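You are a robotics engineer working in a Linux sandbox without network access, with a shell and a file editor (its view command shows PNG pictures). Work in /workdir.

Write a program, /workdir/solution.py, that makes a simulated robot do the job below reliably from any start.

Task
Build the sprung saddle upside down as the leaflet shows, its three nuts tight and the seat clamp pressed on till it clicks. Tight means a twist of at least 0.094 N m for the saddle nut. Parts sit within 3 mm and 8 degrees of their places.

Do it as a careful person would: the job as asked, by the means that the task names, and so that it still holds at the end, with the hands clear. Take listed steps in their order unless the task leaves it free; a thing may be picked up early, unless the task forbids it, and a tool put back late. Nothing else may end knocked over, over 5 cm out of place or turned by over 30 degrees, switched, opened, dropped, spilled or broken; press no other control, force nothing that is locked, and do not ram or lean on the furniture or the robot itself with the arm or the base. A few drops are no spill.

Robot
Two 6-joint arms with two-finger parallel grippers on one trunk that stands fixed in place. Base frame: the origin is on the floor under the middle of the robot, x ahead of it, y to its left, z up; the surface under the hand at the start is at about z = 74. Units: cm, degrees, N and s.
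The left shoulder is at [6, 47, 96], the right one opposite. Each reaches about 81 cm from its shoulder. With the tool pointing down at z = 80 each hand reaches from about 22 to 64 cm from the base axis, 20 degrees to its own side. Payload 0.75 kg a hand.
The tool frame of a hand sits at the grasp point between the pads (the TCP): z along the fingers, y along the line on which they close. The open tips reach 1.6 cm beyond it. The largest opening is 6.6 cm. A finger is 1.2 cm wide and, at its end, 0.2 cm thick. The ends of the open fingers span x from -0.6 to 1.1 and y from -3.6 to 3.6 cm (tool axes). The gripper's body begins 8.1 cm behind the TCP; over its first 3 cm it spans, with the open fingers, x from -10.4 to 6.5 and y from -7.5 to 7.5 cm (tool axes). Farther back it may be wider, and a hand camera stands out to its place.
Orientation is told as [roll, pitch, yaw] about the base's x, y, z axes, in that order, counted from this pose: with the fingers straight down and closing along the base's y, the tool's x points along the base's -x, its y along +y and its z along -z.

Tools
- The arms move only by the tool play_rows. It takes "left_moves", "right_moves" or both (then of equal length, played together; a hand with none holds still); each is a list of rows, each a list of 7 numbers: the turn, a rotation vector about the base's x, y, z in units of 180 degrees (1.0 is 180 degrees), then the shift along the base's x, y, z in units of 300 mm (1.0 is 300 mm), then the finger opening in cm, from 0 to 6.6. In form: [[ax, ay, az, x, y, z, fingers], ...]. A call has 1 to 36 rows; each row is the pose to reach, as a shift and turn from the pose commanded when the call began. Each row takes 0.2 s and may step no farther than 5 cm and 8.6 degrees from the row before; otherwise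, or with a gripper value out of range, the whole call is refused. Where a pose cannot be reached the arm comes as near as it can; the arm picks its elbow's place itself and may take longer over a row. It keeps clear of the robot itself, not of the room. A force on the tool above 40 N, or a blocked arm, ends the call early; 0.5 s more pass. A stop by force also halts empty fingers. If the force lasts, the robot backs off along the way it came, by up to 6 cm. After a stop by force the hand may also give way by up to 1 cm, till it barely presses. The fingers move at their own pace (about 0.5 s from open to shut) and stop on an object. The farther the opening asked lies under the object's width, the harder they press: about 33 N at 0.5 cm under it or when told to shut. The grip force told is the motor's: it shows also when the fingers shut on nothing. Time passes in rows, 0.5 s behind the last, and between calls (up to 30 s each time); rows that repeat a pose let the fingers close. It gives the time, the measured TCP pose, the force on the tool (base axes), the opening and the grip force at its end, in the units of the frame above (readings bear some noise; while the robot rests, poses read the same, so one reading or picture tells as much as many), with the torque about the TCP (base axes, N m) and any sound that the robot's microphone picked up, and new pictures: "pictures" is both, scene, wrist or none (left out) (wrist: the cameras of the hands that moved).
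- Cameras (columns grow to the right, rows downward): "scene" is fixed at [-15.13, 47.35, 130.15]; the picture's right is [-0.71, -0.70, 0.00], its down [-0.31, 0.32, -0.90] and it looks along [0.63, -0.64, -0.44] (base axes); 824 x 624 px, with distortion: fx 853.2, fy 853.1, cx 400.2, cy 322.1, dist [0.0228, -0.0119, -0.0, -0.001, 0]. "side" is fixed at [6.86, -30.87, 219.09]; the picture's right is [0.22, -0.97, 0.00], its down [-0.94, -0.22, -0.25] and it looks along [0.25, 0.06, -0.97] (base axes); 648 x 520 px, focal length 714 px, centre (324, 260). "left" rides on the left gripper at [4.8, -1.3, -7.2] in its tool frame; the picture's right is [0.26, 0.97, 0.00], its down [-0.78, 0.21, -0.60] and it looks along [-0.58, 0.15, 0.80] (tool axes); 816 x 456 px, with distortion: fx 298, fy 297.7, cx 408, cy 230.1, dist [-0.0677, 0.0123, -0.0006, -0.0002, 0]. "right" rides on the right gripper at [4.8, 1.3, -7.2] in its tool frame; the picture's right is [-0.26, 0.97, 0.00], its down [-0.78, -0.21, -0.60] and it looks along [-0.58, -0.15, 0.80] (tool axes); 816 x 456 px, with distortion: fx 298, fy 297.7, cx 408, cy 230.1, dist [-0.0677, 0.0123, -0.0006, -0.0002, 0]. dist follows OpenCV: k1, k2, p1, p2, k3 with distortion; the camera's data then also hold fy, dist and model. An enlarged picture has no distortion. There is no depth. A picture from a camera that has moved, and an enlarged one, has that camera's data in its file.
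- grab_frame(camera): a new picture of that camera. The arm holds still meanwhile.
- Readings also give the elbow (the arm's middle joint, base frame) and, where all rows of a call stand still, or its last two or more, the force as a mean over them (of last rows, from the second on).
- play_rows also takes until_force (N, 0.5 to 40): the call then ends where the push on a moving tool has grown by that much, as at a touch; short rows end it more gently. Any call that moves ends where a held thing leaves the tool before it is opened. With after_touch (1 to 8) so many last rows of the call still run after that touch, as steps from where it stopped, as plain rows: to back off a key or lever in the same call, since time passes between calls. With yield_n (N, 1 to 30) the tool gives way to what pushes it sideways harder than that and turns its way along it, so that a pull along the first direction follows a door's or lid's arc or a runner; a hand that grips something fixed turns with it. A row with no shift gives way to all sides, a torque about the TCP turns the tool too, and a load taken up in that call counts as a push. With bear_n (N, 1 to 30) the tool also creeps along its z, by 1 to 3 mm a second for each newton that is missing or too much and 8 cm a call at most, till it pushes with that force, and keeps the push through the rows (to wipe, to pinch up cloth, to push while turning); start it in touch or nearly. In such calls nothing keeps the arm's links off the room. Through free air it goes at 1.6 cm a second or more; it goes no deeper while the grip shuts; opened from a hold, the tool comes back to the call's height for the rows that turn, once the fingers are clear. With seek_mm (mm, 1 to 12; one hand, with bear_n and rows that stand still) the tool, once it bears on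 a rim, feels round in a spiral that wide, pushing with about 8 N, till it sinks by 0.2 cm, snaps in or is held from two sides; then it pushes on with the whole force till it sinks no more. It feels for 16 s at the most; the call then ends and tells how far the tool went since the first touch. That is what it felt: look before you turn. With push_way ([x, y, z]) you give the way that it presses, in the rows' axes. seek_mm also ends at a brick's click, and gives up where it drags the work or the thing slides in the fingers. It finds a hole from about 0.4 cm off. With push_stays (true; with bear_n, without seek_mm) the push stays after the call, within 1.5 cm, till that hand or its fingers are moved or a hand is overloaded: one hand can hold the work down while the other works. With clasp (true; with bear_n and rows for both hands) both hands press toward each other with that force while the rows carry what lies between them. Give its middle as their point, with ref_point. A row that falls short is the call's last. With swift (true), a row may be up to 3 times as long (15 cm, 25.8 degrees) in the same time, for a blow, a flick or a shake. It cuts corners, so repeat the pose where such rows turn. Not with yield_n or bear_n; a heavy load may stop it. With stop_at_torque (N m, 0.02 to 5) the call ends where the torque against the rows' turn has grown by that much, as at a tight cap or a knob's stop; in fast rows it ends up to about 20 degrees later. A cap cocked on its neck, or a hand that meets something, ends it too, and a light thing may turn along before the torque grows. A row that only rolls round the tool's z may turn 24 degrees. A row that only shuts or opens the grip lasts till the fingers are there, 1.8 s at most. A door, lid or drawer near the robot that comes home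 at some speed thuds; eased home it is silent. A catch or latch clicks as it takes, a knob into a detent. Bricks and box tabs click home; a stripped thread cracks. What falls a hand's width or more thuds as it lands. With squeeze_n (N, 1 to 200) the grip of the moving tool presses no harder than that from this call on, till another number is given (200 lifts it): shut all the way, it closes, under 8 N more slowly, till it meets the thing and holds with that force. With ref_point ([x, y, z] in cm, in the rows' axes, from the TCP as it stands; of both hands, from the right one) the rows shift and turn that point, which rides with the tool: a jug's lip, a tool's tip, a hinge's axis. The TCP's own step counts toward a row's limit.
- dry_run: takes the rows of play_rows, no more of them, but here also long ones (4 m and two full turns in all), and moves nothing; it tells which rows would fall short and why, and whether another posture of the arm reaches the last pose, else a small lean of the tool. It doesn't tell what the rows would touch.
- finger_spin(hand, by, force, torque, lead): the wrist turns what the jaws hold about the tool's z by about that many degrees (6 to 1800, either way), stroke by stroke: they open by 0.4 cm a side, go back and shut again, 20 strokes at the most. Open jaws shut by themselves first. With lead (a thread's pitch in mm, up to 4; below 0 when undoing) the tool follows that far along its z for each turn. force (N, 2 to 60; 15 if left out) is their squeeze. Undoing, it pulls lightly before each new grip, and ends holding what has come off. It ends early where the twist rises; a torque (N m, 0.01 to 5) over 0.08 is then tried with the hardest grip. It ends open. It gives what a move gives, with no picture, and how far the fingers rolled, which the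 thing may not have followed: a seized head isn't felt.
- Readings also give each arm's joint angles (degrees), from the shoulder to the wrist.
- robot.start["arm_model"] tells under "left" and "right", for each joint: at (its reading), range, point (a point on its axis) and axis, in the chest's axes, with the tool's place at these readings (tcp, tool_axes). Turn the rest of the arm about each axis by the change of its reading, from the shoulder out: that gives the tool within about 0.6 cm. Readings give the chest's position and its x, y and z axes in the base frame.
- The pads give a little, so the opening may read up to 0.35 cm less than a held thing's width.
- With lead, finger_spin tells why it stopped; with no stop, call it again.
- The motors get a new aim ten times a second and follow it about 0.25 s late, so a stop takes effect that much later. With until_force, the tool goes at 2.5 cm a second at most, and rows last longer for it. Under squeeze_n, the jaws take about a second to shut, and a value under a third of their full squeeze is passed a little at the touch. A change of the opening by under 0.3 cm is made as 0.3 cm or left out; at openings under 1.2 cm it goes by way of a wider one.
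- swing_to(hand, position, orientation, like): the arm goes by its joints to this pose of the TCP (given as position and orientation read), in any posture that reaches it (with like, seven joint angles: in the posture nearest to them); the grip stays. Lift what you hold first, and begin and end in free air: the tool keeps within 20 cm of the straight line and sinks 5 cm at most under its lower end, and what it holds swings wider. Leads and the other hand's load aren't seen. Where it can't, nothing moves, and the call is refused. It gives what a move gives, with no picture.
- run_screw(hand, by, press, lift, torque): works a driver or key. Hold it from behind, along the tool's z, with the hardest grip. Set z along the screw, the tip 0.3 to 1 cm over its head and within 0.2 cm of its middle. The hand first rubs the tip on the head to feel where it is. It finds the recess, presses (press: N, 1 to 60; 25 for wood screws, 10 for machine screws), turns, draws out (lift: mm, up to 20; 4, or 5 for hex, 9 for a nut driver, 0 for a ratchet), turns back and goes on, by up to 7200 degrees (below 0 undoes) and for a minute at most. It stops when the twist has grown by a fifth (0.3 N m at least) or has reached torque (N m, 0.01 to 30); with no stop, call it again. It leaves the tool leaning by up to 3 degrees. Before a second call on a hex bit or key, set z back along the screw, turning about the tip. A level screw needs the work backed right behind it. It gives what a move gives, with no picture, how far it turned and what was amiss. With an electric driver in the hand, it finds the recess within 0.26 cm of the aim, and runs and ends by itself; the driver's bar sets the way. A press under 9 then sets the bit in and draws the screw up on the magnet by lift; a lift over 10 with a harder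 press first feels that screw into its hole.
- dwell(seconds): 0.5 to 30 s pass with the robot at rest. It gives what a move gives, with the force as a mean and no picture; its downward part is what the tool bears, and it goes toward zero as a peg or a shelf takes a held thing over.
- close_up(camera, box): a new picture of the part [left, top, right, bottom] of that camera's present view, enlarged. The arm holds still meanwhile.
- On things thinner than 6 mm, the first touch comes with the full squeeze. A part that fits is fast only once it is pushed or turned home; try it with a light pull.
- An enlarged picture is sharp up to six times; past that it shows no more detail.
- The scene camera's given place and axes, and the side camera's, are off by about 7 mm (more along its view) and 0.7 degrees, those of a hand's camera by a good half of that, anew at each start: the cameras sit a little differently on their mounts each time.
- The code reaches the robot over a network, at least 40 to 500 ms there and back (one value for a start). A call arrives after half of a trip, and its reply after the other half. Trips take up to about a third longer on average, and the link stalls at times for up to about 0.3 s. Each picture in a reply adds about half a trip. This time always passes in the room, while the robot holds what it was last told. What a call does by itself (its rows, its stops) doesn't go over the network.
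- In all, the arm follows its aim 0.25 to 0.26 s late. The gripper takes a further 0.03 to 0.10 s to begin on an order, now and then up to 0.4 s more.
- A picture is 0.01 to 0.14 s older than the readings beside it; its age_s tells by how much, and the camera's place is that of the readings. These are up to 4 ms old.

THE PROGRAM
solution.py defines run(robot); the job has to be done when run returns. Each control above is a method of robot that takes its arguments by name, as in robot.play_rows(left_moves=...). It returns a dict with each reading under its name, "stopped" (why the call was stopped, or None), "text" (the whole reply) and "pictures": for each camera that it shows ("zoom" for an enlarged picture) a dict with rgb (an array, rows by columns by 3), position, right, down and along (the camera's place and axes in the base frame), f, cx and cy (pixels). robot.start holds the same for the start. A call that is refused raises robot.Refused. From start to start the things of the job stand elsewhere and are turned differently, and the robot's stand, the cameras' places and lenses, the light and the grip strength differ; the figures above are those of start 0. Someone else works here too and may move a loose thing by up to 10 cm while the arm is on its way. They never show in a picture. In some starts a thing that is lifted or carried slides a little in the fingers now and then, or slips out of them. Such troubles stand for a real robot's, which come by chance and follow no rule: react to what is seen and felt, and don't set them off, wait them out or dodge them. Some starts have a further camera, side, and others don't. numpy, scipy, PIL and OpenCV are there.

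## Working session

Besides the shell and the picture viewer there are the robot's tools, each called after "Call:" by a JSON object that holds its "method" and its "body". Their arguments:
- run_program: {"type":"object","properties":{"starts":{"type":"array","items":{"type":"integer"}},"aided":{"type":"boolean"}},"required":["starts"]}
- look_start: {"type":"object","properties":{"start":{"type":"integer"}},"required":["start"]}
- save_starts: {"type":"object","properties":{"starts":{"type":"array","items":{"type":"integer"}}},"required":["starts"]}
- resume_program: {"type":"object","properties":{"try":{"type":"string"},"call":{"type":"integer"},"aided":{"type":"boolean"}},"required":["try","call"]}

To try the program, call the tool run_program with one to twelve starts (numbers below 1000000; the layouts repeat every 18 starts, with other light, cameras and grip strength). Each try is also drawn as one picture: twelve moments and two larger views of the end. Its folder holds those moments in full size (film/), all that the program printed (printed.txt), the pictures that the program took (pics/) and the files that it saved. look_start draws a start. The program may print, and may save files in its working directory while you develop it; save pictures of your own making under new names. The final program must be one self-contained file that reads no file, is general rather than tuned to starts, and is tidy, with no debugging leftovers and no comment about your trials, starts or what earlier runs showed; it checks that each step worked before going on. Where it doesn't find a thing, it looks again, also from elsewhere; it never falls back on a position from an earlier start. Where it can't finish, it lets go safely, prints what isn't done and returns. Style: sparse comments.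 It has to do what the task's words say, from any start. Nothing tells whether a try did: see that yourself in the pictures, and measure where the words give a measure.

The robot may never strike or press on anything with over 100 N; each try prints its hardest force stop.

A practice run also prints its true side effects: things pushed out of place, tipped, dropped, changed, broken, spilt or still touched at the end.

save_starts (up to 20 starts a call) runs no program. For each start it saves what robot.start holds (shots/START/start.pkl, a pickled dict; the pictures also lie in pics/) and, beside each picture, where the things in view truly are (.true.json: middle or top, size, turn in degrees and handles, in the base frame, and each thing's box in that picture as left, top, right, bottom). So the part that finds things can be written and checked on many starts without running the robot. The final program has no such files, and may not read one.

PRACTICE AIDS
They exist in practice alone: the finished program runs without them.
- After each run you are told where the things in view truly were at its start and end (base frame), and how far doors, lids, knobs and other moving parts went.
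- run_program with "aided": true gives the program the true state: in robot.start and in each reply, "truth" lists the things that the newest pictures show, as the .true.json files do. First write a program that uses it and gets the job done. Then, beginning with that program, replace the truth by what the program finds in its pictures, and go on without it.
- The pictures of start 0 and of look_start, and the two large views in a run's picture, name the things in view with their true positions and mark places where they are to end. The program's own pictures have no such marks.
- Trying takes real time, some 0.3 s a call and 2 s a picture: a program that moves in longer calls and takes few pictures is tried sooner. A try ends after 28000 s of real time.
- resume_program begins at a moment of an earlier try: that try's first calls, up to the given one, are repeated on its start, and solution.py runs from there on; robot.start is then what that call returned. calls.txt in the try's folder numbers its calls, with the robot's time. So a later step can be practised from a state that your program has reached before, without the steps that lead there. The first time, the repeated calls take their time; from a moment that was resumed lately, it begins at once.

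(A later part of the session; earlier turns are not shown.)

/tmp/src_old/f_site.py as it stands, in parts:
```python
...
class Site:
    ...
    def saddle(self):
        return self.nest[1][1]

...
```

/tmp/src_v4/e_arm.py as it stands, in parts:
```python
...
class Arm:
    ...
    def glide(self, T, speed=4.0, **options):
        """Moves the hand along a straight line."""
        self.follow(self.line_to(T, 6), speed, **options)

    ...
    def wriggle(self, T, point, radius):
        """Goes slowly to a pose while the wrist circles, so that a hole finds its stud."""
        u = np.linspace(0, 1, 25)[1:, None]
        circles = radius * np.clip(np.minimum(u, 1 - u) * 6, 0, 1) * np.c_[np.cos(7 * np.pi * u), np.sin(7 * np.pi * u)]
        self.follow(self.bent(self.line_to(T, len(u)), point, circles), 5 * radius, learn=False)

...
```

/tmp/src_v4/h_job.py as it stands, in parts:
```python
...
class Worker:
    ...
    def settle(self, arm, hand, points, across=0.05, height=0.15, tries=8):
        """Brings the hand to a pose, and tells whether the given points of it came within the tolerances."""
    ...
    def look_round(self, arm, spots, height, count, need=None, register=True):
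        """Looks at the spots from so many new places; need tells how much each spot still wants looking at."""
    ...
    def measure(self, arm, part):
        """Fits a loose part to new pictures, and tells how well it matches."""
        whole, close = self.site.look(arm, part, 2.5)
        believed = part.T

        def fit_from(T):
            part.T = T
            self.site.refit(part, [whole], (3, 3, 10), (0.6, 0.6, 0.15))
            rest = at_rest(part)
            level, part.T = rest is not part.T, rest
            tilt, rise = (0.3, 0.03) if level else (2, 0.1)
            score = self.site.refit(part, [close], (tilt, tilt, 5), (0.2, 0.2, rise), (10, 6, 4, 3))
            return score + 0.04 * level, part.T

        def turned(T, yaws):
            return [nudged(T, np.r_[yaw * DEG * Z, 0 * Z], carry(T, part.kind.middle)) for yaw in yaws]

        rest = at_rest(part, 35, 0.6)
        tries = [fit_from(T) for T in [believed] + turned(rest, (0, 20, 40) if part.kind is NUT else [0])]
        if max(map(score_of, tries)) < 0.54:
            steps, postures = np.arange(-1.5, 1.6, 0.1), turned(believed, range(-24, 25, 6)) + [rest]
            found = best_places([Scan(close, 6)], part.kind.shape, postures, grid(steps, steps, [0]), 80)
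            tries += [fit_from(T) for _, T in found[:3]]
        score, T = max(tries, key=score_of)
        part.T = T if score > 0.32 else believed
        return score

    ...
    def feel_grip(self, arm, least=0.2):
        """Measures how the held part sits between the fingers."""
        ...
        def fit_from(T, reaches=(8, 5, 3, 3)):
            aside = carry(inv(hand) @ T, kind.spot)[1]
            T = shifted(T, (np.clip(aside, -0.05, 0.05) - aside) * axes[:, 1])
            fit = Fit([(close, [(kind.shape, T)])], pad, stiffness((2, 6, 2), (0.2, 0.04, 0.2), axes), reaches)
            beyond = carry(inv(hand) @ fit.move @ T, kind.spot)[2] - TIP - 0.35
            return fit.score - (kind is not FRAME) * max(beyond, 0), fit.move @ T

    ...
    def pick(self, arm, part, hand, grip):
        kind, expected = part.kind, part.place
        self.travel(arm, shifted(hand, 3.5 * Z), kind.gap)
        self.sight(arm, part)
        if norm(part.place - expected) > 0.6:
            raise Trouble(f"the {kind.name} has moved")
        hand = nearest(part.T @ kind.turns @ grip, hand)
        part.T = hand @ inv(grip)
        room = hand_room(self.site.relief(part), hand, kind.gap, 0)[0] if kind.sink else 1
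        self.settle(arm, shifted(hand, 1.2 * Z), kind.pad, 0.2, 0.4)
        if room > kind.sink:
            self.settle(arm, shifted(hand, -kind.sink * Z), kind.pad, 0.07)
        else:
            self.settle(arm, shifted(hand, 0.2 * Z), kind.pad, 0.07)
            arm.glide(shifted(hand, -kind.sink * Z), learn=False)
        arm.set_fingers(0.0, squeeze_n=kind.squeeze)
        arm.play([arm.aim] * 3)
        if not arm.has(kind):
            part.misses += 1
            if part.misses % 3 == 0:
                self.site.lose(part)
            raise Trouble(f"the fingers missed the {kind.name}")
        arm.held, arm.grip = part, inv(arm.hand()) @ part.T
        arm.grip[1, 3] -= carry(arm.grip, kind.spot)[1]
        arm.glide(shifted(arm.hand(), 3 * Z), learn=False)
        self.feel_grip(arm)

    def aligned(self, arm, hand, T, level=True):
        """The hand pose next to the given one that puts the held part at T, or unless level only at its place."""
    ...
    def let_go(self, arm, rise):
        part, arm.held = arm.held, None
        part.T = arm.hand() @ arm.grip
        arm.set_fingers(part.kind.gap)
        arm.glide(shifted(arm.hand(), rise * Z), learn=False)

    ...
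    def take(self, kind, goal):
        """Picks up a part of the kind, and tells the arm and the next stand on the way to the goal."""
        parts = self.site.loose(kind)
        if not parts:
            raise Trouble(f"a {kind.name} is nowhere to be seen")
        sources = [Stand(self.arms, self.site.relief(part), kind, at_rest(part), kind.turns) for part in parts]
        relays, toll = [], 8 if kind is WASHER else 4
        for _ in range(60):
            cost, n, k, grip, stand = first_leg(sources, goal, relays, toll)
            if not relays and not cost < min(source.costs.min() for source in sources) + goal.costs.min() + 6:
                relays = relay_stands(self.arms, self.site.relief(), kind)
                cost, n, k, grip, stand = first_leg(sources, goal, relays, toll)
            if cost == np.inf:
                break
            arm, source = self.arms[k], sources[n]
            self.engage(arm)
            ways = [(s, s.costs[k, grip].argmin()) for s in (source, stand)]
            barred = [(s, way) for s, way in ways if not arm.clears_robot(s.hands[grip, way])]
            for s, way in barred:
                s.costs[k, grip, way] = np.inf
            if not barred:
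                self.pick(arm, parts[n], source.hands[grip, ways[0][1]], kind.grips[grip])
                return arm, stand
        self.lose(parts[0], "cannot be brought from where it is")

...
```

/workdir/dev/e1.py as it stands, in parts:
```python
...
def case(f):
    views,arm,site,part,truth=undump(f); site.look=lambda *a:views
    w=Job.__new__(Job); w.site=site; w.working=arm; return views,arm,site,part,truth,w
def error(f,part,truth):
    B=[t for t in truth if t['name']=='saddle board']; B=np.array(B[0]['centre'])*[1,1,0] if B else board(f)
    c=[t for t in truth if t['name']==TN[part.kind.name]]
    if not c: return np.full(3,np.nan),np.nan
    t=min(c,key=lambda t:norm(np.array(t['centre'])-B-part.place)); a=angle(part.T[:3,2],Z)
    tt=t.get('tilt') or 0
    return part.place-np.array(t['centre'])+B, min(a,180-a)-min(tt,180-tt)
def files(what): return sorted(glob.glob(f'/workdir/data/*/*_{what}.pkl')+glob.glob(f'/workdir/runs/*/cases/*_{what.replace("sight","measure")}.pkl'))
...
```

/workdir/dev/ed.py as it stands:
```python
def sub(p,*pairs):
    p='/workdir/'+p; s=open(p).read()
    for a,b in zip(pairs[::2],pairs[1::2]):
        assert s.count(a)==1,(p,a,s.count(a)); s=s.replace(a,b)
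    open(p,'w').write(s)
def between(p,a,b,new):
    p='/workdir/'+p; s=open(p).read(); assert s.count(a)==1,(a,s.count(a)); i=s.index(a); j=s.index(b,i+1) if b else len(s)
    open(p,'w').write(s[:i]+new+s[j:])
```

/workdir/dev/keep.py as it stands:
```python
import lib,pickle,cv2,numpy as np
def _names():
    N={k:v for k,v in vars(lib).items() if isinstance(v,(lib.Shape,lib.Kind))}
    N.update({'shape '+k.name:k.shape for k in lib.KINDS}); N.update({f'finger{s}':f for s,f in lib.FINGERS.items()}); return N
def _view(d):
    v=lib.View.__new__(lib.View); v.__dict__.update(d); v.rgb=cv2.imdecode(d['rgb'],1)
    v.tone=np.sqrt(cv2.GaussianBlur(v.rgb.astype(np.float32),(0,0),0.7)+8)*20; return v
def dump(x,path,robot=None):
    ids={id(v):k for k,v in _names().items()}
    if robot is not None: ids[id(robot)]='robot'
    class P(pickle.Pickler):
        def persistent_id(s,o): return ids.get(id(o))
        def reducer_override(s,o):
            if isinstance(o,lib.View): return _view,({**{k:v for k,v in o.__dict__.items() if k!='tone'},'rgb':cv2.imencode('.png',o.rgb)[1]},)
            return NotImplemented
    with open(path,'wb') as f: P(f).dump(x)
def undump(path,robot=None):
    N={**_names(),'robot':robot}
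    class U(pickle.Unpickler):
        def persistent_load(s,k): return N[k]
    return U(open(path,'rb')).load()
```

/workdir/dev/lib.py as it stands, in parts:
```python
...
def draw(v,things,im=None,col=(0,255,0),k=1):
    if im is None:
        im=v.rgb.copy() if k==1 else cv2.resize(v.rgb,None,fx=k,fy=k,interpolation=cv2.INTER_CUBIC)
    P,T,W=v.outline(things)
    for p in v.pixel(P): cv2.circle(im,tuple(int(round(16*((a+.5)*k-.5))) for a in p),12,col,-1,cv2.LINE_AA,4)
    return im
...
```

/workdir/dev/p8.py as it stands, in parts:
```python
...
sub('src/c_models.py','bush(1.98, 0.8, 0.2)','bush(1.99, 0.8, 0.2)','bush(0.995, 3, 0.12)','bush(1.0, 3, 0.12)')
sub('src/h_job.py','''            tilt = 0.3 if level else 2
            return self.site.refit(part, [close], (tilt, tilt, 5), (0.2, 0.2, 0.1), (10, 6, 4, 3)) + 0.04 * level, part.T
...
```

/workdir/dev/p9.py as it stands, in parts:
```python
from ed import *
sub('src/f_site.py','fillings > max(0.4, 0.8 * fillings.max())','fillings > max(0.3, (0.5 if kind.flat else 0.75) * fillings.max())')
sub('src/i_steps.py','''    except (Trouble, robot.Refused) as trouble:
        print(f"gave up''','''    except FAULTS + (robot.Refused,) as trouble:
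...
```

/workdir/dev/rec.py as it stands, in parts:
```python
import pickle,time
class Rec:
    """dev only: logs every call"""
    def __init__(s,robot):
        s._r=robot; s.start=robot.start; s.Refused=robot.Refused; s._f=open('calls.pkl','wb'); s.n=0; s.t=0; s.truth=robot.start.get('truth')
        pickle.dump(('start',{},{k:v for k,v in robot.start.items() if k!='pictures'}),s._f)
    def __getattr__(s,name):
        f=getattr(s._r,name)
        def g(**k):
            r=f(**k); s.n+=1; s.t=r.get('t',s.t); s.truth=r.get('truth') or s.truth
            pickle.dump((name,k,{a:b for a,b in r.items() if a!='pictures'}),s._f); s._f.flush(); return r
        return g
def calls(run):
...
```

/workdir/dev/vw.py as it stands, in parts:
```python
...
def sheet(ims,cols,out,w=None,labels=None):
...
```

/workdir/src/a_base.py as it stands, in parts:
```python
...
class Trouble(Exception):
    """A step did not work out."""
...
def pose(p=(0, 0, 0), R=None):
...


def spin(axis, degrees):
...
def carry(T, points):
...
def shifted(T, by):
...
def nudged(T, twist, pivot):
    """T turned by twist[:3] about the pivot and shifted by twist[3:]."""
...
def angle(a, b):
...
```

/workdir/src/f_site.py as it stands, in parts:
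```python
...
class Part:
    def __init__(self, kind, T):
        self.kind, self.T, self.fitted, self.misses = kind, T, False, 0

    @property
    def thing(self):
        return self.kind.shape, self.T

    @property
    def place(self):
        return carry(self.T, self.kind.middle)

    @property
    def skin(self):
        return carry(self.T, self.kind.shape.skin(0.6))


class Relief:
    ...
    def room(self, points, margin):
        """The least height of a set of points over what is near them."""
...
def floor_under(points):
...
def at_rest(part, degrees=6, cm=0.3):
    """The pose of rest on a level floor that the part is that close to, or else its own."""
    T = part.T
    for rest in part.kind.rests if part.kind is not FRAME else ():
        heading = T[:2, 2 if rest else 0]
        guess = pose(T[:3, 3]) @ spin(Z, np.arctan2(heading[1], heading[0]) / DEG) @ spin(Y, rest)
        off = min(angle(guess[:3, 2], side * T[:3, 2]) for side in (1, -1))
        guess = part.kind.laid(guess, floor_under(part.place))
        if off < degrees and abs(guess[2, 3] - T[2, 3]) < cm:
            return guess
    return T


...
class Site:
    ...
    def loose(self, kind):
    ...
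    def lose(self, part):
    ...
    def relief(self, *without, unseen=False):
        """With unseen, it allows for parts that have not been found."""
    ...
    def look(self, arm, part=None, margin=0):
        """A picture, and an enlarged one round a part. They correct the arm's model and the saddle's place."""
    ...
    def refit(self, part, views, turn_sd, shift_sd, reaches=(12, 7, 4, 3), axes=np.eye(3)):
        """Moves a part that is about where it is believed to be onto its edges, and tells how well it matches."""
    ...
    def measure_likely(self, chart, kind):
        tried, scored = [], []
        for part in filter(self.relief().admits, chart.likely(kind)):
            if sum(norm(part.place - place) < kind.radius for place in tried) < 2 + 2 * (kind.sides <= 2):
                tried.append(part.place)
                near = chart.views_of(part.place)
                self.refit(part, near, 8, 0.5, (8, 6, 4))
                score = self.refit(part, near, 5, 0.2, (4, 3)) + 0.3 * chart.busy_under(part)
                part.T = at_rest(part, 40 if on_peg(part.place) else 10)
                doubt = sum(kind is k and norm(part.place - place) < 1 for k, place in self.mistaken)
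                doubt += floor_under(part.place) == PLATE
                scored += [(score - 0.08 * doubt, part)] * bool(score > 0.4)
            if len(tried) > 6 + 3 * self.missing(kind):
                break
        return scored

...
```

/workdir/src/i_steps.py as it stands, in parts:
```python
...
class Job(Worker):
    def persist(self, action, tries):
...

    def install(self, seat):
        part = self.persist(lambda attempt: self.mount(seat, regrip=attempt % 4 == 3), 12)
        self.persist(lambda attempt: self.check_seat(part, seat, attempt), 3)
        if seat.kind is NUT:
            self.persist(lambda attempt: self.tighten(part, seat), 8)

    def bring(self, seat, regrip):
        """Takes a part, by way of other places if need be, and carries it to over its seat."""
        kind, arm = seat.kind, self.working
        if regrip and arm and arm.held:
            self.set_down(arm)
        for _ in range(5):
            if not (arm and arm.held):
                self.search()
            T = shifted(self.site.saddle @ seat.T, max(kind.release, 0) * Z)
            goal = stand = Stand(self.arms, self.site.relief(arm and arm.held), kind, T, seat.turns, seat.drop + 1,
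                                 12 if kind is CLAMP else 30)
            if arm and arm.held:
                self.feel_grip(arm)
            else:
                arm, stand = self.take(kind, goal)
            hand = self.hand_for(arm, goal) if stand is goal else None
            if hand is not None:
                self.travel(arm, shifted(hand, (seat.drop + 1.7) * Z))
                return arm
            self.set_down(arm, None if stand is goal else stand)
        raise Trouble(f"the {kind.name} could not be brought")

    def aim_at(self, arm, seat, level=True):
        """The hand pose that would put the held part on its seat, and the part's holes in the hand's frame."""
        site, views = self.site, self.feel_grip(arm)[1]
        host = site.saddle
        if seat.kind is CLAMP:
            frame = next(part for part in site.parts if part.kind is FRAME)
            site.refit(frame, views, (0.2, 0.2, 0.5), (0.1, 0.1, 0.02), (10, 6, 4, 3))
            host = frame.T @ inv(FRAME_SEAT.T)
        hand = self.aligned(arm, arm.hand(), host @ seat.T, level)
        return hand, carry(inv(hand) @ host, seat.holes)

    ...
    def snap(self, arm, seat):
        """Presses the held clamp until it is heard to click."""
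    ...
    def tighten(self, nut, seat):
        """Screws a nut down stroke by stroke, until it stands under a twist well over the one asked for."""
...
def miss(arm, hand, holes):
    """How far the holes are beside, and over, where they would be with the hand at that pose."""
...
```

```bash
cd /workdir; cat dev/dbg.py dev/e1.py dev/lib.py dev/ed.py dev/lg.sh
```

```text
import lib, traceback, io, time
from lib import *
from rec import Rec
G=vars(lib); LOGF=open('log.txt','w'); NOW=[None]; JOB=[None]; _print=print
def say(*a): _print(f'[{NOW[0].n if NOW[0] else 0} {NOW[0].t if NOW[0] else 0:.0f}s]',*a,file=LOGF,flush=True)
G['print']=lambda *a: say('>>',*a,*([traceback.format_exc()] if sys.exc_info()[0] and not issubclass(sys.exc_info()[0],Trouble) else []))
def snap(view,things,tag,cols=((0,255,0),(255,0,255),(0,255,255))):
    im=view.rgb.copy()
    for t,c in zip(things,cols):
        if t: im=draw(view,t,im,c)
    os.makedirs('dbg',exist_ok=True); cv2.putText(im,tag,(5,im.shape[0]-8),0,.6,(255,255,0),2)
    cv2.imwrite(f'dbg/{NOW[0].n:04d}_{tag.split()[0]}.jpg',im[:,:,::-1],[cv2.IMWRITE_JPEG_QUALITY,85])
def wrap(robot,n=0):
    import cases
    NOW[0]=Rec(robot); NOW[0].n=n
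    if robot.start.get('truth'): cases.install('cases',lambda:(NOW[0].n,NOW[0].truth))
    return NOW[0]
def hook(cls,name,before=None,after=None):
    f=getattr(cls,name); static=isinstance(cls.__dict__.get(name),staticmethod)
    def g(*a,**k):
        if before: before(*a,**k)
        r=f(*a,**k)
        if after: after(r,*a,**k)
        return r
    setattr(cls,name,staticmethod(g) if static else g)
TN={'cushion':'spring cushion','spring':'coil spring','spacer':'nose spacer','washer':'saddle washer','nut':'saddle nut','rail frame':'rail frame','seat clamp':'seat clamp'}
SEEN={}
def off(part):
    T=NOW[0].truth
    if not T: return ''
    B=[t for t in T if t['name']=='saddle board']
    if B: SEEN['B']=np.array(B[0]['centre'])*[1,1,0]
    c=[t for t in T if t['name']==TN[part.kind.name]]
    if not c or 'B' not in SEEN: return 'true ?'
    t=min(c,key=lambda t:norm(np.array(t['centre'])-SEEN['B']-part.place))
    return f"err {part.place-np.array(t['centre'])+SEEN['B']} yaw {t.get('yaw')} tilt {t.get('tilt')}"
def tilt(T): return round(min(angle(T[:3,2],Z),angle(T[:3,2],-Z)),1)
def desc(p): return f'{p.kind.name} {p.place} yaw {yaw_of(p.T):.0f} tilt {tilt(p.T)} {off(p)}'
LAST={}
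def _reg(tag,fit,s,arm,view):
    say('      reg',arm.side,tag,round(fit.score,2),fit.count,(fit.twist[:3]/DEG).round(2),(fit.twist[3:]*10).round(1),'chi',round(fit.twist@fit.prior@fit.twist,1))
    if fit.score<=.33 and fit.count>80: say('      reg FAILED',tag); snap(view,[s.nest],'regfail')
hook(Site,'register',after=lambda r,s,arm,view: _reg('board',r,s,arm,view))
hook(Site,'track_saddle',after=lambda r,s,arm,views: _reg('saddle',r,s,arm,views[0]))
FOLLOW=open('follow.pkl','wb'); _follow=Arm.follow
def follow(s,path,*a,**k):
    q0,trim=s.q,s.trim.copy(); _follow(s,path,*a,**k); pickle.dump((NOW[0].n,s.side,q0,np.atleast_2d(path),trim,s.q,sys._getframe(1).f_code.co_name),FOLLOW); FOLLOW.flush()
Arm.follow=follow
hook(Arm,'wriggle',after=lambda r,arm,T,point,radius: say('     wriggled',radius,(10*(carry(arm.hand(),point)-carry(T,point))).round(1)))
hook(Site,'refit',after=lambda r,s,part,views,*a,**k: LAST.update(score=r,views=views,part=part))
_Fit=Fit.__init__
def _fit(s,*a,**k): _Fit(s,*a,**k); LAST['fit']=s
Fit.__init__=_fit
def tryhook(cls,name,fin):
    f=getattr(cls,name)
    def g(*a,**k):
        try: r=f(*a,**k)
        except Trouble: fin(None,*a,**k); raise
        fin(r,*a,**k); return r
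    setattr(cls,name,g)
def _sight(r,s,arm,part): say('   sight',round(r,2),sys._getframe(2).f_code.co_name,desc(part)); snap(LAST['views'][0],[[part.thing]],f"sight {part.kind.name} {r:.2f}")
hook(Worker,'measure',after=_sight)
def _feel(r,s,arm,*a):
    p=arm.held; say('   grip',r and round(r[0],2),'open',arm.opening,'at',carry(arm.grip,p.kind.spot),desc(p))
    if r: snap(r[1][1],[[p.thing]],f"grip {p.kind.name} {r[0]:.2f}")
tryhook(Worker,'feel_grip',_feel)
def _seat(r,s,part,seat,attempt): say('   seat',round(LAST['score'],2),desc(LAST['part']),'saddle',s.site.saddle[:2,3],round(yaw_of(s.site.saddle),2)); snap(LAST['views'][0],[[LAST['part'].thing]],f"seat {part.kind.name} {LAST['score']:.2f}")
tryhook(Job,'check_seat',_seat)
def _nut(r,s,arm,nut): say('   nut',round(LAST['score'],2),'behind',r and round(r,1),desc(nut)); snap(LAST['views'][0],[[nut.thing]],f"nut {LAST['score']:.2f}")
tryhook(Job,'find_nut',_nut)
hook(Job,'stroke',after=lambda r,arm,d,c: say('   stroke',round(d),'stopped' if r else '','twist',round(arm.twist(),3),'open',arm.opening))
hook(Job,'try_twist',after=lambda r,arm,*a: say('   trial',round(r,3),'open',arm.opening))
hook(Worker,'pick',lambda s,arm,part,hand,grip: say('  pick',arm.side,desc(part),'lean',round(angle(hand[:3,2],-Z)),'q',(arm.joints(hand)/DEG).round()))
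hook(Worker,'set_down',lambda s,arm,stand=None: say('  set_down',arm.side,stand and (stand.T[:3,3],tilt(stand.T))))
hook(Worker,'recover',lambda s: say('  recover'))
hook(Worker,'survey',lambda s,arms,*a: say('  survey',[x.side for x in arms],*a))
def _settle(r,s,arm,hand,points,*a,**k): say('     settled' if r else '     unsettled',NOW[0].n-LAST['n0'],((carry(arm.hand(),np.atleast_2d(points))-carry(hand,np.atleast_2d(points)))*10).round(1).tolist())
hook(Worker,'settle',lambda *a,**k: LAST.update(n0=NOW[0].n),_settle)
hook(Job,'lower',after=lambda r,s,arm,hand,holes,h: say('     lowered to',round(h,2),np.round(miss(arm,hand,holes),2),arm.reply[arm.side+'_ft_force']))
hook(Arm,'press',after=lambda r,arm,n: say('     press',n,arm.reply[arm.side+'_ft_force'],arm.reply.get('heard'),arm.hand()[:3,3]))
def _parts0(s,views,low,high):
    LAST['t0']=time.process_time(); LAST['had']=list(s.parts); dump((views,low,high,s),f'views_{NOW[0].n}.pkl')
def _parts(r,s,views,low,high):
    say('  find_parts cpu',round(time.process_time()-LAST['t0'],1),'missing',[k.name for k in KINDS if s.missing(k)],'leaflet',None if s.leaflet is None else (s.leaflet[:2,3],round(yaw_of(s.leaflet))))
    for p in s.parts:
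        if p not in LAST['had']: say('     found',desc(p))
    say('     doubtful',len([p for p in r if s.accepts(p)]))
hook(Site,'find_parts',_parts0,_parts)
from keep import dump,undump
def _install(job,seat):
    JOB[0]=job; k=SEATS.index(seat); job.robot.dwell(seconds=.5); dump(job,f'ck_{k}.pkl',job.robot); say('CHECKPOINT',k,seat.name,'cpu',round(time.process_time()))
hook(Job,'install',_install)
def guarded(f):
    try: f()
    except Exception: say(traceback.format_exc()); _print(traceback.format_exc()[-600:])
    say('END cpu',round(time.process_time()))
    _print(''.join(l for l in open('log.txt') if '>>' in l and 'done: ' not in l and '>> [' not in l or 'not done' in l)[-900:])
def whole(robot,upto=99):
    G['SEATS']=SEATS[:upto]; guarded(lambda: lib.run(wrap(robot)))
def resume(robot,run,k,upto=99):
    n=int([l for l in open(f'/workdir/runs/{run}/log.txt') if f'CHECKPOINT {k} ' in l][0][1:].split()[0])
    R=wrap(robot,n); job=undump(f'/workdir/runs/{run}/ck_{k}.pkl',R)
    for a in job.arms: a.read(robot.start)
    job.take_stock=lambda:None; G['Job']=lambda robot:job; G['SEATS']=SEATS[k:upto]
    guarded(lambda: lib.run(R))
# python e1.py what kind [runs] : close fits against the truth
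from lib import *
import lib,time
from keep import undump
TN={'cushion':'spring cushion','spring':'coil spring','spacer':'nose spacer','washer':'saddle washer','nut':'saddle nut','rail frame':'rail frame','seat clamp':'seat clamp'}
def board(f):
    run=f.split('/')[-2] if '/data/' in f else f.split('/')[-3]
    n=int(run.split('start')[1])%18
    from aid import truth
    return np.array([t for t in truth(n) if t['name']=='saddle board'][0]['centre'])*[1,1,0]
def case(f):
    views,arm,site,part,truth=undump(f); site.look=lambda *a:views
    w=Job.__new__(Job); w.site=site; w.working=arm; return views,arm,site,part,truth,w
def error(f,part,truth):
    B=[t for t in truth if t['name']=='saddle board']; B=np.array(B[0]['centre'])*[1,1,0] if B else board(f)
    c=[t for t in truth if t['name']==TN[part.kind.name]]
    if not c: return np.full(3,np.nan),np.nan
    t=min(c,key=lambda t:norm(np.array(t['centre'])-B-part.place)); a=angle(part.T[:3,2],Z)
    tt=t.get('tilt') or 0
    return part.place-np.array(t['centre'])+B, min(a,180-a)-min(tt,180-tt)
def files(what): return sorted(glob.glob(f'/workdir/data/*/*_{what}.pkl')+glob.glob(f'/workdir/runs/*/cases/*_{what.replace("sight","measure")}.pkl'))
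if __name__=='__main__':
    what=sys.argv[1]; want=sys.argv[2] if len(sys.argv)>2 else ''; pat=sys.argv[3] if len(sys.argv)>3 else ''; rows={}; ims=[]
    for f in files(what):
        if pat not in f: continue
        views,arm,site,part,truth,w=case(f)
        if want not in part.kind.name: continue
        t=time.process_time(); score=0
        try:
            if what=='sight': score=w.measure(arm,part)
            elif what=='feel_grip': score=w.feel_grip(arm)[0]
        except Trouble as e: print(f[14:],e)
        t=time.process_time()-t; e,dt=error(f,part,truth)
        rows.setdefault(part.kind.name,[]).append([score,norm(e[:2]),e[2],dt,t])
        if norm(e[:2])>.22 or abs(e[2])>.2 or abs(dt)>4.5 or score<.45:
            print(f[14:],part.kind.name,round(score,2),e,round(dt,1)); im=draw(views[1],[part.thing]); cv2.putText(im,f[18:-14]+f' {score:.2f}',(5,25),0,.8,(255,255,0),2); ims.append(im)
    for k,r in rows.items():
        r=np.array(r); print(k,len(r),'score',np.percentile(r[:,0],[0,10,50]),'xy',np.nanpercentile(r[:,1],[50,90,100]),'z',np.nanpercentile(r[:,2],[0,10,50,90,100]),'tilt',np.nanpercentile(abs(r[:,3]),[50,90,100]),'cpu',r[:,4].mean().round(2))
    if ims: sheet(ims[:20],4,'/tmp/a.png',w=400)
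import glob,os,json,pickle,sys
os.environ.setdefault('OPENBLAS_NUM_THREADS','1')
for _f in sorted(glob.glob('/workdir/src/*.py')): exec(compile(open(_f).read(),_f,'exec'))
sys.path.insert(0,'/workdir/dev')
from vw import load,sheet
np.set_printoptions(precision=2,suppress=True,linewidth=200)
def draw(v,things,im=None,col=(0,255,0),k=1):
    if im is None:
        im=v.rgb.copy() if k==1 else cv2.resize(v.rgb,None,fx=k,fy=k,interpolation=cv2.INTER_CUBIC)
    P,T,W=v.outline(things)
    for p in v.pixel(P): cv2.circle(im,tuple(int(round(16*((a+.5)*k-.5))) for a in p),12,col,-1,cv2.LINE_AA,4)
    return im
def top(v,z,x0,x1,y0,y1,res,T=None):
    xs=np.arange(x1,x0,-res); ys=np.arange(y1,y0,-res)
    G=np.stack([*np.meshgrid(xs,ys,indexing='ij'),np.full((len(xs),len(ys)),z)],-1)
    if T is not None: G=carry(T,G)
    g=v.pixel(G).astype(np.float32)
    return cv2.remap(v.rgb,g[...,0],g[...,1],cv2.INTER_CUBIC)
def pic(run,n,cam):
    b=f'/workdir/runs/{run}/pics/{n:03d}_{cam}'; p=json.load(open(b+'.json')); p['rgb']=cv2.imread(b+'.png')[:,:,::-1].copy(); return p
def sub(p,*pairs):
    p='/workdir/'+p; s=open(p).read()
    for a,b in zip(pairs[::2],pairs[1::2]):
        assert s.count(a)==1,(p,a,s.count(a)); s=s.replace(a,b)
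    open(p,'w').write(s)
def between(p,a,b,new):
    p='/workdir/'+p; s=open(p).read(); assert s.count(a)==1,(a,s.count(a)); i=s.index(a); j=s.index(b,i+1) if b else len(s)
    open(p,'w').write(s[:i]+new+s[j:])
#!/bin/bash
# run lo hi [extra grep -v pattern]
awk -v lo=$2 -v hi=$3 '{n=substr($1,2)+0; if(n>=lo&&n<=hi)print}' /workdir/runs/$1/log.txt | grep -Ev "${4:- reg [lr]}" | sed -E 's/ +/ /g; s/\[ /[/g; s/ \]/]/g; s/np.float64//g' | cut -c1-${W:-170}
```

```bash
cd /workdir; dev/lg.sh 022_start0 258 330 "reg (left|right) (board)" | head -120
```

```text
[258 448s] CHECKPOINT 5 rail frame cpu 43
[260 448s] pick right rail frame [-1.47 -33.33 75.25] yaw 75 tilt 6.8 err [-0.07 -0.03 0.05] yaw -15.0 tilt 7 lean 7 q [-7. 30. 107. -9. 51. -79.]
[263 452s] reg right saddle 0.0 0 [0. 0. 0.] [0. 0. 0.] chi 0.0
[263 452s] sight 0.73 sight rail frame [-1.46 -33.34 75.26] yaw 75 tilt 6.9 err [-0.06 -0.04 0.06] yaw -15.0 tilt 7
[264 455s] settled 1 [[0.9, 0.9, 0.9]]
[265 457s] settled 1 [[0.2, -0.5, 0.3]]
[270 462s] reg right saddle 0.0 0 [0. 0. 0.] [0. 0. 0.] chi 0.0
[270 462s] grip 0.78 open 5.04 at [0.3 -0.01 1.03] rail frame [-1.62 -33.33 78.22] yaw 75 tilt 7.3 err [-0.02 -0.03 0.12] yaw -15.0 tilt 7
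[274 468s] reg right saddle 0.73 653 [0. -0. 0.06] [0. -0.2 0.1] chi 0.1
[274 468s] grip 0.7 open 5.04 at [0.3 -0.01 1.01] rail frame [-1.14 0.61 86.93] yaw -0 tilt 0.5 err [-0.04 0.01 0.03] yaw -90.0 tilt 1
[276 473s] settled 2 [[-0.5, -0.6, -1.7], [-0.4, -0.6, -1.5], [-0.6, -0.8, -0.9]]
[278 473s] reg right saddle 0.71 620 [-0.01 0.01 0.02] [-0.1 0.1 -0.1] chi 0.1
[278 473s] grip 0.69 open 5.04 at [0.3 -0.01 1.01] rail frame [-1.15 0.7 85.75] yaw 0 tilt 0.3 err [-0.05 -0. 0.05] yaw -90.0 tilt 1
[281 479s] settled 3 [[-0.2, -0.0, -0.6], [-0.3, -0.0, -0.8], [-0.3, 0.1, -0.6]]
[282 484s] wriggled 0.1 [-0.4 0.1 0.4]
[284 484s] reg right saddle 0.72 573 [-0. -0. -0.01] [0. -0.1 0.] chi 0.0
[284 484s] grip 0.67 open 5.04 at [0.3 -0.01 1.01] rail frame [-1.17 0.8 84.69] yaw 0 tilt 0.3 err [-0.07 -0. 0.09] yaw -90.0 tilt 1
[286 489s] lowered to 0.25 [0.21 0.88] [-2.2, -1.3, 5.5]
[290 494s] reg right saddle 0.7 569 [0.01 -0.01 -0.03] [0.2 -0.1 0.1] chi 0.2
[290 494s] seat 0.49 rail frame [-1.02 0.85 83.72] yaw -0 tilt 1.9 err [0.08 0.05 -0.38] yaw -90.0 tilt 5 saddle [-0.23 -0.17] 0.16
[290 494s] >> the rail frame is not seen in its place
[290 494s] recover
[296 502s] reg right saddle 0.76 646 [0. 0. 0.07] [-0. 0.3 0.2] chi 0.4
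[296 502s] seat 0.34 rail frame [-1.07 0.83 83.33] yaw 1 tilt 2.5 err [0.03 0.03 -0.77] yaw -90.0 tilt 5 saddle [-0.23 -0.15] 0.22
[296 502s] >> done: rail frame
[297 504s] CHECKPOINT 6 washer on the right stud cpu 45
[299 504s] pick right washer [-3.5 23.54 75.8] yaw 0 tilt 0.0 err [0. 0.04 0.] yaw -90.0 tilt 0 lean 12 q [54. 57. 54. -0. 60. -8.]
[302 509s] reg right saddle 0.0 0 [0. 0. 0.] [0. 0. 0.] chi 0.0
[302 509s] sight 0.51 sight washer [-3.47 23.56 75.81] yaw 0 tilt 0.0 err [0.03 0.06 0.01] yaw -90.0 tilt 0
[303 512s] settled 1 [[0.7, 0.6, 2.1]]
[305 516s] settled 2 [[0.5, 0.0, -0.3]]
[310 522s] reg right saddle 0.0 0 [0. 0. 0.] [0. 0. 0.] chi 0.0
[310 522s] grip 0.52 open 1.87 at [0.41 0.01 1.2] washer [-3.42 23.6 79.19] yaw 60 tilt 1.9 err [-0.02 0. 0.09] yaw -90.0 tilt 1
[314 528s] reg right saddle 0.64 216 [0.01 0.01 0.08] [-0.2 0. 0.2] chi 0.4
[314 528s] grip 0.6 open 1.87 at [0.42 0.01 1.19] washer [7.05 -4.92 88.61] yaw 15 tilt 0.6 err [-0.05 -0.02 0.11] yaw -135.0 tilt 1
[315 531s] settled 1 [[-1.0, -0.1, -1.2]]
[317 531s] reg right saddle 0.67 153 [0.01 0. -0.03] [-0.1 0.1 0.1] chi 0.1
[317 531s] grip 0.59 open 1.87 at [0.42 0.01 1.2] washer [6.85 -5. 86.9] yaw 15 tilt 0.2 err [-0.05 -0. 0.1] yaw -135.0 tilt 0
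[321 539s] settled 4 [[0.3, 0.2, 0.7]]
[322 545s] wriggled 0.1 [-0.5 0.8 -1.8]
[324 545s] reg right saddle 0.6 190 [0. 0.01 0.04] [-0. -0. 0.1] chi 0.4
[324 545s] grip 0.66 open 1.87 at [0.41 0.01 1.21] washer [6.87 -4.91 85.59] yaw 15 tilt 0.4 err [-0.03 -0.01 0.09] yaw -135.0 tilt 0
[328 549s] reg right saddle 0.59 265 [-0. 0.01 -0.07] [0. 0.1 0.] chi 0.1
[328 549s] seat 0.54 washer [6.99 -4.9 84.96] yaw 0 tilt 1.0 err [-0.01 0. -0.04] yaw -135.0 tilt 5 saddle [-0.24 -0.14] 0.22
[328 549s] >> done: washer on the right stud
[329 552s] CHECKPOINT 7 washer on the left stud cpu 48
```

```bash
cd /workdir; for r in 1 3 4 7 11; do echo == $r; a=$(grep "CHECKPOINT 5 " runs/022_start$r/log.txt | awk '{print substr($1,2)}'); b=$(grep "CHECKPOINT 6 " runs/022_start$r/log.txt | awk '{print substr($1,2)}'); dev/lg.sh 022_start$r $a $b | grep -E "wriggled|lowered|seat |>>|grip" | tail -12; done; cat dev/cases.py
```

```text
== 1
[237 373s] grip 0.76 open 5.05 at [0.4 -0.01 1.23] rail frame [-0.03 -29.46 78.07] yaw -142 tilt 12.4 err [-0.03 -0.06 0.07] yaw 128.0 tilt 12
[241 380s] grip 0.66 open 5.05 at [0.38 -0.01 1.23] rail frame [-0.85 1.19 87.01] yaw 1 tilt 0.1 err [-0.05 -0.01 0.11] yaw -89.0 tilt 0
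[245 383s] grip 0.63 open 5.05 at [0.36 -0.01 1.25] rail frame [-0.84 1.19 85.78] yaw 1 tilt 0.2 err [-0.04 -0.01 0.08] yaw -89.0 tilt 0
[248 392s] wriggled 0.1 [-1.3 -1.3 -1.7]
[250 392s] grip 0.61 open 5.05 at [0.37 -0.01 1.25] rail frame [-0.92 1.03 84.54] yaw 1 tilt 0.4 err [-0.02 -0.07 0.14] yaw -89.0 tilt 0
[251 394s] lowered to 0.25 [0.14 0.16] [-1.5, -1.2, -2.5]
[255 397s] seat 0.55 rail frame [-0.87 1.04 83.34] yaw 1 tilt 0.3 err [-0.07 -0.06 0.14] yaw -89.0 tilt 0 saddle [-0.08 0.12] 1.17
[255 397s] >> done: rail frame
== 3
[307 458s] grip 0.7 open 5.04 at [0.35 -0.01 0.92] rail frame [-3.62 -29.09 78.19] yaw -28 tilt 12.2 err [-0.02 0.01 0.09] yaw -118.0 tilt 12
[311 463s] grip 0.69 open 5.04 at [0.35 -0. 0.91] rail frame [-1.04 1.08 87.13] yaw 1 tilt 0.3 err [-0.04 -0.02 0.13] yaw -89.0 tilt 1
[317 470s] grip 0.69 open 5.04 at [0.35 -0.01 0.92] rail frame [-0.93 1.02 85.93] yaw 1 tilt 0.4 err [-0.03 0.02 0.13] yaw -89.0 tilt 1
[322 482s] wriggled 0.1 [0.3 -0.4 -0.3]
[324 482s] grip 0.69 open 5.04 at [0.35 -0.01 0.92] rail frame [-0.84 1.09 84.54] yaw 1 tilt 1.3 err [-0.04 -0.01 0.14] yaw -89.0 tilt 1
[325 484s] lowered to 0.25 [0.02 0.35] [5.4, 5.5, -0.1]
[329 487s] seat 0.68 rail frame [-0.88 1.06 83.33] yaw 1 tilt 0.3 err [0.02 -0.04 0.13] yaw -89.0 tilt 0 saddle [-0.05 0.03] 0.63
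[329 487s] >> done: rail frame
== 4
[276 442s] grip 0.65 open 5.03 at [0.42 -0.01 1.06] rail frame [-0.34 -32.79 78.35] yaw -3 tilt 12.3 err [-0.04 0.01 0.15] yaw -93.0 tilt 13
[280 447s] grip 0.71 open 5.03 at [0.42 -0.01 1.06] rail frame [-0.95 0.71 87.08] yaw -2 tilt 0.2 err [-0.05 0.01 0.08] yaw -92.0 tilt 0
[283 450s] grip 0.68 open 5.03 at [0.43 -0.01 1.06] rail frame [-0.93 0.79 85.77] yaw -2 tilt 0.3 err [-0.03 -0.01 0.07] yaw -91.0 tilt 1
[287 461s] wriggled 0.1 [-0.7 -0. -0.5]
[289 461s] grip 0.67 open 5.03 at [0.42 -0.01 1.06] rail frame [-0.99 0.93 84.66] yaw -1 tilt 0.1 err [0.01 0.03 0.06] yaw -91.0 tilt 0
[290 464s] lowered to 0.25 [0.02 0.18] [-0.4, 1.2, -2.7]
[294 467s] seat 0.66 rail frame [-0.92 0.93 83.31] yaw -1 tilt 0.5 err [-0.02 0.03 0.11] yaw -91.0 tilt 0 saddle [-0.15 -0.05] -1.26
[294 467s] >> done: rail frame
== 7
[287 425s] grip 0.77 open 5.04 at [0.33 -0. 0.99] rail frame [2.2 -32.04 77.93] yaw 82 tilt 6.5 err [0. -0.04 0.13] yaw -8.0 tilt 7
[291 430s] grip 0.7 open 5.04 at [0.33 -0. 0.97] rail frame [-1.18 0.95 87.02] yaw 1 tilt 0.3 err [-0.08 0.05 0.12] yaw -89.0 tilt 0
[295 433s] grip 0.68 open 5.04 at [0.33 -0. 0.96] rail frame [-0.99 1.06 85.81] yaw 1 tilt 0.5 err [0.01 0.06 0.11] yaw -89.0 tilt 0
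[298 441s] wriggled 0.1 [-0. -0.5 -2.3]
[300 441s] grip 0.69 open 5.04 at [0.33 -0. 0.96] rail frame [-1.07 0.95 84.48] yaw 1 tilt 1.5 err [-0.07 0.05 0.08] yaw -89.0 tilt 2
[301 444s] lowered to 0.25 [0.06 0.16] [2.7, 2.7, -1.7]
[305 448s] seat 0.69 rail frame [-1.08 0.97 83.32] yaw 1 tilt 0.3 err [0.02 -0.03 0.12] yaw -89.0 tilt 0 saddle [-0.21 0.03] 1.19
[305 448s] >> done: rail frame
== 11
[328 562s] grip 0.75 open 5.03 at [0.44 -0.01 0.91] rail frame [-1.99 -32.09 78.2] yaw 83 tilt 7.6 err [0.01 0.01 0.1] yaw -7.0 tilt 8
[332 568s] grip 0.68 open 5.03 at [0.45 -0.01 0.92] rail frame [-0.95 0.88 86.95] yaw 0 tilt 0.3 err [-0.05 -0.02 0.05] yaw -90.0 tilt 0
[336 573s] grip 0.68 open 5.03 at [0.45 -0.01 0.91] rail frame [-1.04 1.03 85.81] yaw 0 tilt 0.2 err [-0.04 0.03 0.11] yaw -89.0 tilt 0
[343 589s] wriggled 0.1 [-0.6 -1.4 -2.8]
[345 589s] grip 0.65 open 5.03 at [0.45 -0.01 0.91] rail frame [-1.05 0.88 84.44] yaw 0 tilt 0.4 err [-0.05 -0.02 0.14] yaw -90.0 tilt 0
[346 592s] lowered to 0.25 [0.04 0.18] [0.8, 1.4, -1.6]
[350 596s] seat 0.66 rail frame [-1.05 0.98 83.33] yaw 0 tilt 0.2 err [-0.05 -0.02 0.13] yaw -90.0 tilt 0 saddle [-0.25 -0.06] 0.33
[350 596s] >> done: rail frame
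# hooks that store every close look as a test case
import lib,os,sys
from keep import dump
def install(folder,now):
    os.makedirs(folder,exist_ok=True); look=lib.Site.look
    def g(s,arm,part=None,margin=0):
        views=look(s,arm,part,margin); f=sys._getframe(1)
        if part:
            n,truth=now(); reply=arm.reply; arm.reply=None
            dump((views,arm,s,part,truth),f'{folder}/{n:04d}_{f.f_code.co_name}.pkl',arm.robot); arm.reply=reply
        return views
    lib.Site.look=g
```

```bash
cd /workdir; cat > dev/p23.py <<'EOF'
from ed import *
between('src/i_steps.py','    def install(self, seat):','    def bring(','''    def install(self, seat):
        part = self.persist(lambda attempt: self.check_seat(self.mount(seat, regrip=attempt % 4 == 3), seat), 12)
        if seat.kind is NUT:
            self.persist(lambda attempt: self.tighten(part, seat), 8)

''')
between('src/i_steps.py','    def aim_at(','    def snap(','''    def aim_at(self, arm, seat, level=True, least=0.2):
        """The hand pose that would put the held part on its seat, and the part's holes in the hand's frame."""
        site, views = self.site, self.feel_grip(arm, least)[1]
        host = site.saddle
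        if seat.kind is CLAMP:
            frame = next(part for part in site.parts if part.kind is FRAME)
            site.refit(frame, views, (0.2, 0.2, 0.5), (0.1, 0.1, 0.02), (10, 6, 4, 3))
            host = frame.T @ inv(FRAME_SEAT.T)
        hand = self.aligned(arm, arm.hand(), host @ seat.T, level)
        return hand, carry(inv(hand) @ host, seat.holes)

    def thread(self, arm, seat):
        """Gets the held part's holes over their studs; tells the hand's pose for the seat, and the holes."""
        kind = seat.kind
        for over, across in ((0.8, 0.15), (0.35, 0.06)):
            hand, holes = self.aim_at(arm, seat)
            self.settle(arm, shifted(hand, (seat.drop + over) * Z), holes, across, tries=6)
        for depth, radius in ((0.42, 0.1), (0.6, 0.18), (0.8, 0.1)):
            arm.wriggle(shifted(hand, max(seat.drop - depth, -0.15) * Z), holes.mean(0), radius)
            hand, holes = self.aim_at(arm, seat, level=not kind.flat)
            (aside, over), tilt = miss(arm, hand, holes), norm(arm.held.T[:2, 2])
            if aside > 0.35 or tilt > 0.35:
                break
            if aside < 0.3 and over + 0.5 * tilt < seat.drop - 0.24:
                return hand, holes
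        raise Trouble(f"the {kind.name} did not go on")

    def lower(self, arm, seat, hand, holes):
        """Takes a threaded part down to just over its seat. Where it sticks, it is straightened and worked down."""
        kind, release = seat.kind, seat.kind.release
        for height in [h for h in (seat.drop - 2.5, seat.drop - 5) if h > release + 0.5] + [release]:
            if miss(arm, hand, holes)[1] > height + 0.25:
                arm.glide(shifted(hand, height * Z), 2.5, learn=False)
        for radius in (0.1, 0.16, 0.22, None):
            hand, holes = self.aim_at(arm, seat, level=not kind.flat, least=-np.inf)
            aside, over = miss(arm, hand, holes)
            if aside < 0.35 and over < release + 0.35:
                return
            if aside > 0.6 or radius is None:
                raise Trouble(f"the {kind.name} does not go down")
            arm.wriggle(shifted(hand, max(release - radius, over - 1.5) * Z), holes.mean(0), radius)

    def mount(self, seat, regrip):
        """Slips a part over its studs or rails, takes it down and lets it go."""
        kind, arm = seat.kind, self.bring(seat, regrip)
        hand, holes = self.thread(arm, seat)
        if kind is not NUT and miss(arm, hand, holes)[1] > kind.release + 0.25:
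            self.lower(arm, seat, hand, holes)
        part = arm.held
        if kind is CLAMP:
            self.snap(arm, seat)
        part.fitted = True
        try:
            self.let_go(arm, np.clip(seat.drop + 1, 2, 4))
        except Trouble as trouble:
            print(trouble)
        part.T = pose(carry(self.site.saddle, seat.T[:3, 3]), part.T[:3, :3] if kind is NUT else self.site.saddle[:3, :3])
        return part

    def measure_seated(self, part, seat, views):
        """How well a mounted part matches the pictures, how far it is from its seat, and its pose."""
        believed, tries = part.T, []
        holes = carry(inv(seat.T), seat.holes)
        for rise, pitch in itertools.product((0, 0.4, 0.9), (0, 4, -4) if part.kind is FRAME else [0]):
            part.T = nudged(believed, np.r_[pitch * DEG * Y, rise * Z], part.place)
            self.site.refit(part, views, (3, 3, 6), (0.1, 0.1, 0.3))
            score = self.site.refit(part, views, (3, 3, 6), (0.1, 0.1, 0.3), (4, 3))
            off = abs(carry(part.T, holes) - carry(believed, holes)).max()
            tries.append((score - 0.03 * (off > 0.3), off, part.T))
            part.T = believed
        return max(tries, key=score_of)

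    def check_seat(self, part, seat):
        """Looks, from several places if need be, whether a part sits on its seat. If not, it counts as loose again."""
        arm, site, views = self.working, self.site, []
        for attempt in range(3):
            if attempt:
                self.persist(lambda _: self.look_round(arm, part.place[None], 100, 1, register=False), 3)
            views += site.look(arm, part, 3)[1:]
            score, off, T = self.measure_seated(part, seat, views)
            if score > 0.33 and off < 0.3:
                return part
        part.fitted, part.T = False, T
        if score < 0.33:
            self.lose(part, "is not seen on its seat")
        raise Trouble(f"the {seat.name} is not home")

''')
sub('src/h_job.py',
'''        arm.glide(shifted(arm.hand(), 3 * Z), learn=False)
        self.feel_grip(arm)''','''        rise = max(3, 1 - self.site.relief(part).room(part.skin, 0) * part.in_pan)
        arm.glide(shifted(arm.hand(), rise * Z), learn=False)
        self.feel_grip(arm)''',
'''        parts = self.site.loose(kind)
''','''        parts = [part for part in self.site.loose(kind) if part.in_pan] or self.site.loose(kind)
''',
'''        rest = at_rest(part, 35, 0.6)
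        tries = [fit_from(T) for T in [believed] + turned(rest, (0, 20, 40) if part.kind is NUT else [0])]
''','''        rest, rolls = at_rest(part, 35, 0.6), {NUT: (0, 20, 40), CLAMP: (0, 9, -9)}.get(part.kind, [0])
        tries = [fit_from(T) for T in [believed] + [rest @ spin(Z, roll) for roll in rolls]]
''',
'''        def turned(T, yaws):
            return [nudged(T, np.r_[yaw * DEG * Z, 0 * Z], carry(T, part.kind.middle)) for yaw in yaws]

''','',
'''            steps, postures = np.arange(-1.5, 1.6, 0.1), turned(believed, range(-24, 25, 6)) + [rest]
''','''            steps, middle = np.arange(-1.5, 1.6, 0.1), carry(believed, part.kind.middle)
            postures = [nudged(believed, np.r_[yaw * DEG * Z, 0 * Z], middle) for yaw in range(-24, 25, 6)] + [rest]
''')
sub('src/f_site.py','''    @property
    def skin(self):''','''    @property
    def in_pan(self):
        return floor_under(self.place) == PLATE

    @property
    def skin(self):''',
'''                doubt += floor_under(part.place) == PLATE
''','''                doubt += part.in_pan
''',
'''        off = min(angle(guess[:3, 2], side * T[:3, 2]) for side in (1, -1))
''','''        axes = (1, 2) if part.kind is CLAMP else [2]
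        off = max(min(angle(guess[:3, k], side * T[:3, k]) for side in (1, -1)) for k in axes)
''')
EOF
cd dev; python e1.py sight clamp 2>&1 | tail -20; python p23.py && python e1.py sight clamp 2>&1 | tail -20
cat > e2.py <<'EOF'
from e1 import *
rows={}; ims=[]
for f in files('check_seat'):
    views,arm,site,part,truth,w=case(f)
    seat=min([s for s in SEATS if s.kind is part.kind],key=lambda s:norm(s.T[:3,3]-part.T[:3,3]))
    if not hasattr(part,'misses'): part.misses=0
    t=time.process_time(); score,off,T=w.measure_seated(part,seat,views[1:]); t=time.process_time()-t
    e0,_=error(f,part,truth); part.T=T; e,dt=error(f,part,truth)
    rows.setdefault(part.kind.name,[]).append([score,off,t])
    if score<.42 or off>.2 or abs(e0[2])>.25:
        print(f[9:],part.kind.name,'score',round(score,2),'off',round(off,2),'nominal err',e0,'fit err',e,round(dt,1)); im=draw(views[1],[part.thing]); cv2.putText(im,f[14:-14]+f' {score:.2f}',(5,25),0,.8,(255,255,0),2); ims.append(im)
for k,r in rows.items():
    r=np.array(r); print(k,len(r),'score',np.percentile(r[:,0],[0,10,50]),'off',np.percentile(r[:,1],[50,90,100]),'cpu',r[:,2].mean().round(2))
if ims: sheet(ims[:20],4,'/tmp/a.png',w=400)
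EOF
python e2.py
```

```text
021_start4/0802_sight.pkl seat clamp 0.1 [22.98 19.14 -0.22] -0.4
022_start3/cases/1178_measure.pkl seat clamp 0.43 [-0.05  0.06  0.03] -0.1
022_start3/cases/1183_measure.pkl seat clamp 0.4 [-0.11 -0.12  0.02] -0.0
022_start4/cases/0738_measure.pkl seat clamp 0.37 [-0.03 -0.06 -0.07] -0.0
022_start4/cases/0755_measure.pkl seat clamp 0.26 [ 0.13 -0.41 -0.07] 17.0
022_start7/cases/0845_measure.pkl seat clamp 0.36 [-0.12 -0.06 -0.07] -0.0
022_start7/cases/0862_measure.pkl seat clamp 0.25 [ 0.18 -0.34 -0.07] 17.0
seat clamp 29 score [0.1  0.34 0.56] xy [ 0.08  0.21 29.9 ] z [-0.22 -0.07  0.01  0.04  0.05] tilt [ 0.13  0.37 17.  ] cpu 0.19
021_start4/0802_sight.pkl seat clamp 0.1 [22.98 19.14 -0.22] -0.4
022_start4/cases/0755_measure.pkl seat clamp 0.26 [ 0.13 -0.41 -0.07] 17.0
022_start7/cases/0862_measure.pkl seat clamp 0.25 [ 0.18 -0.34 -0.07] 17.0
seat clamp 29 score [0.1  0.42 0.57] xy [ 0.08  0.21 29.9 ] z [-0.22 -0.06  0.01  0.04  0.09] tilt [ 0.15  0.44 17.  ] cpu 0.24
runs/022_start0/cases/0290_check_seat.pkl rail frame score 0.58 off 1.51 nominal err [ 0.07  0.03 -0.8 ] fit err [-0.    0.02  0.03] -0.2
runs/022_start0/cases/0296_check_seat.pkl rail frame score 0.63 off 1.63 nominal err [ 0.07  0.05 -0.8 ] fit err [-0.    0.02  0.08] 0.3
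cushion 24 score [0.74 0.76 0.82] off [0.1  0.14 0.15] cpu 0.05
spring 23 score [0.56 0.61 0.71] off [0.06 0.09 0.11] cpu 0.06
spacer 11 score [0.77 0.78 0.82] off [0.07 0.1  0.13] cpu 0.06
rail frame 12 score [0.55 0.59 0.67] off [0.08 1.37 1.63] cpu 0.31
washer 20 score [0.55 0.64 0.83] off [0.04 0.09 0.17] cpu 0.05
nut 25 score [0.69 0.73 0.79] off [0.03 0.07 0.09] cpu 0.05
seat clamp 6 score [0.62 0.62 0.63] off [0.04 0.09 0.11] cpu 0.09
```

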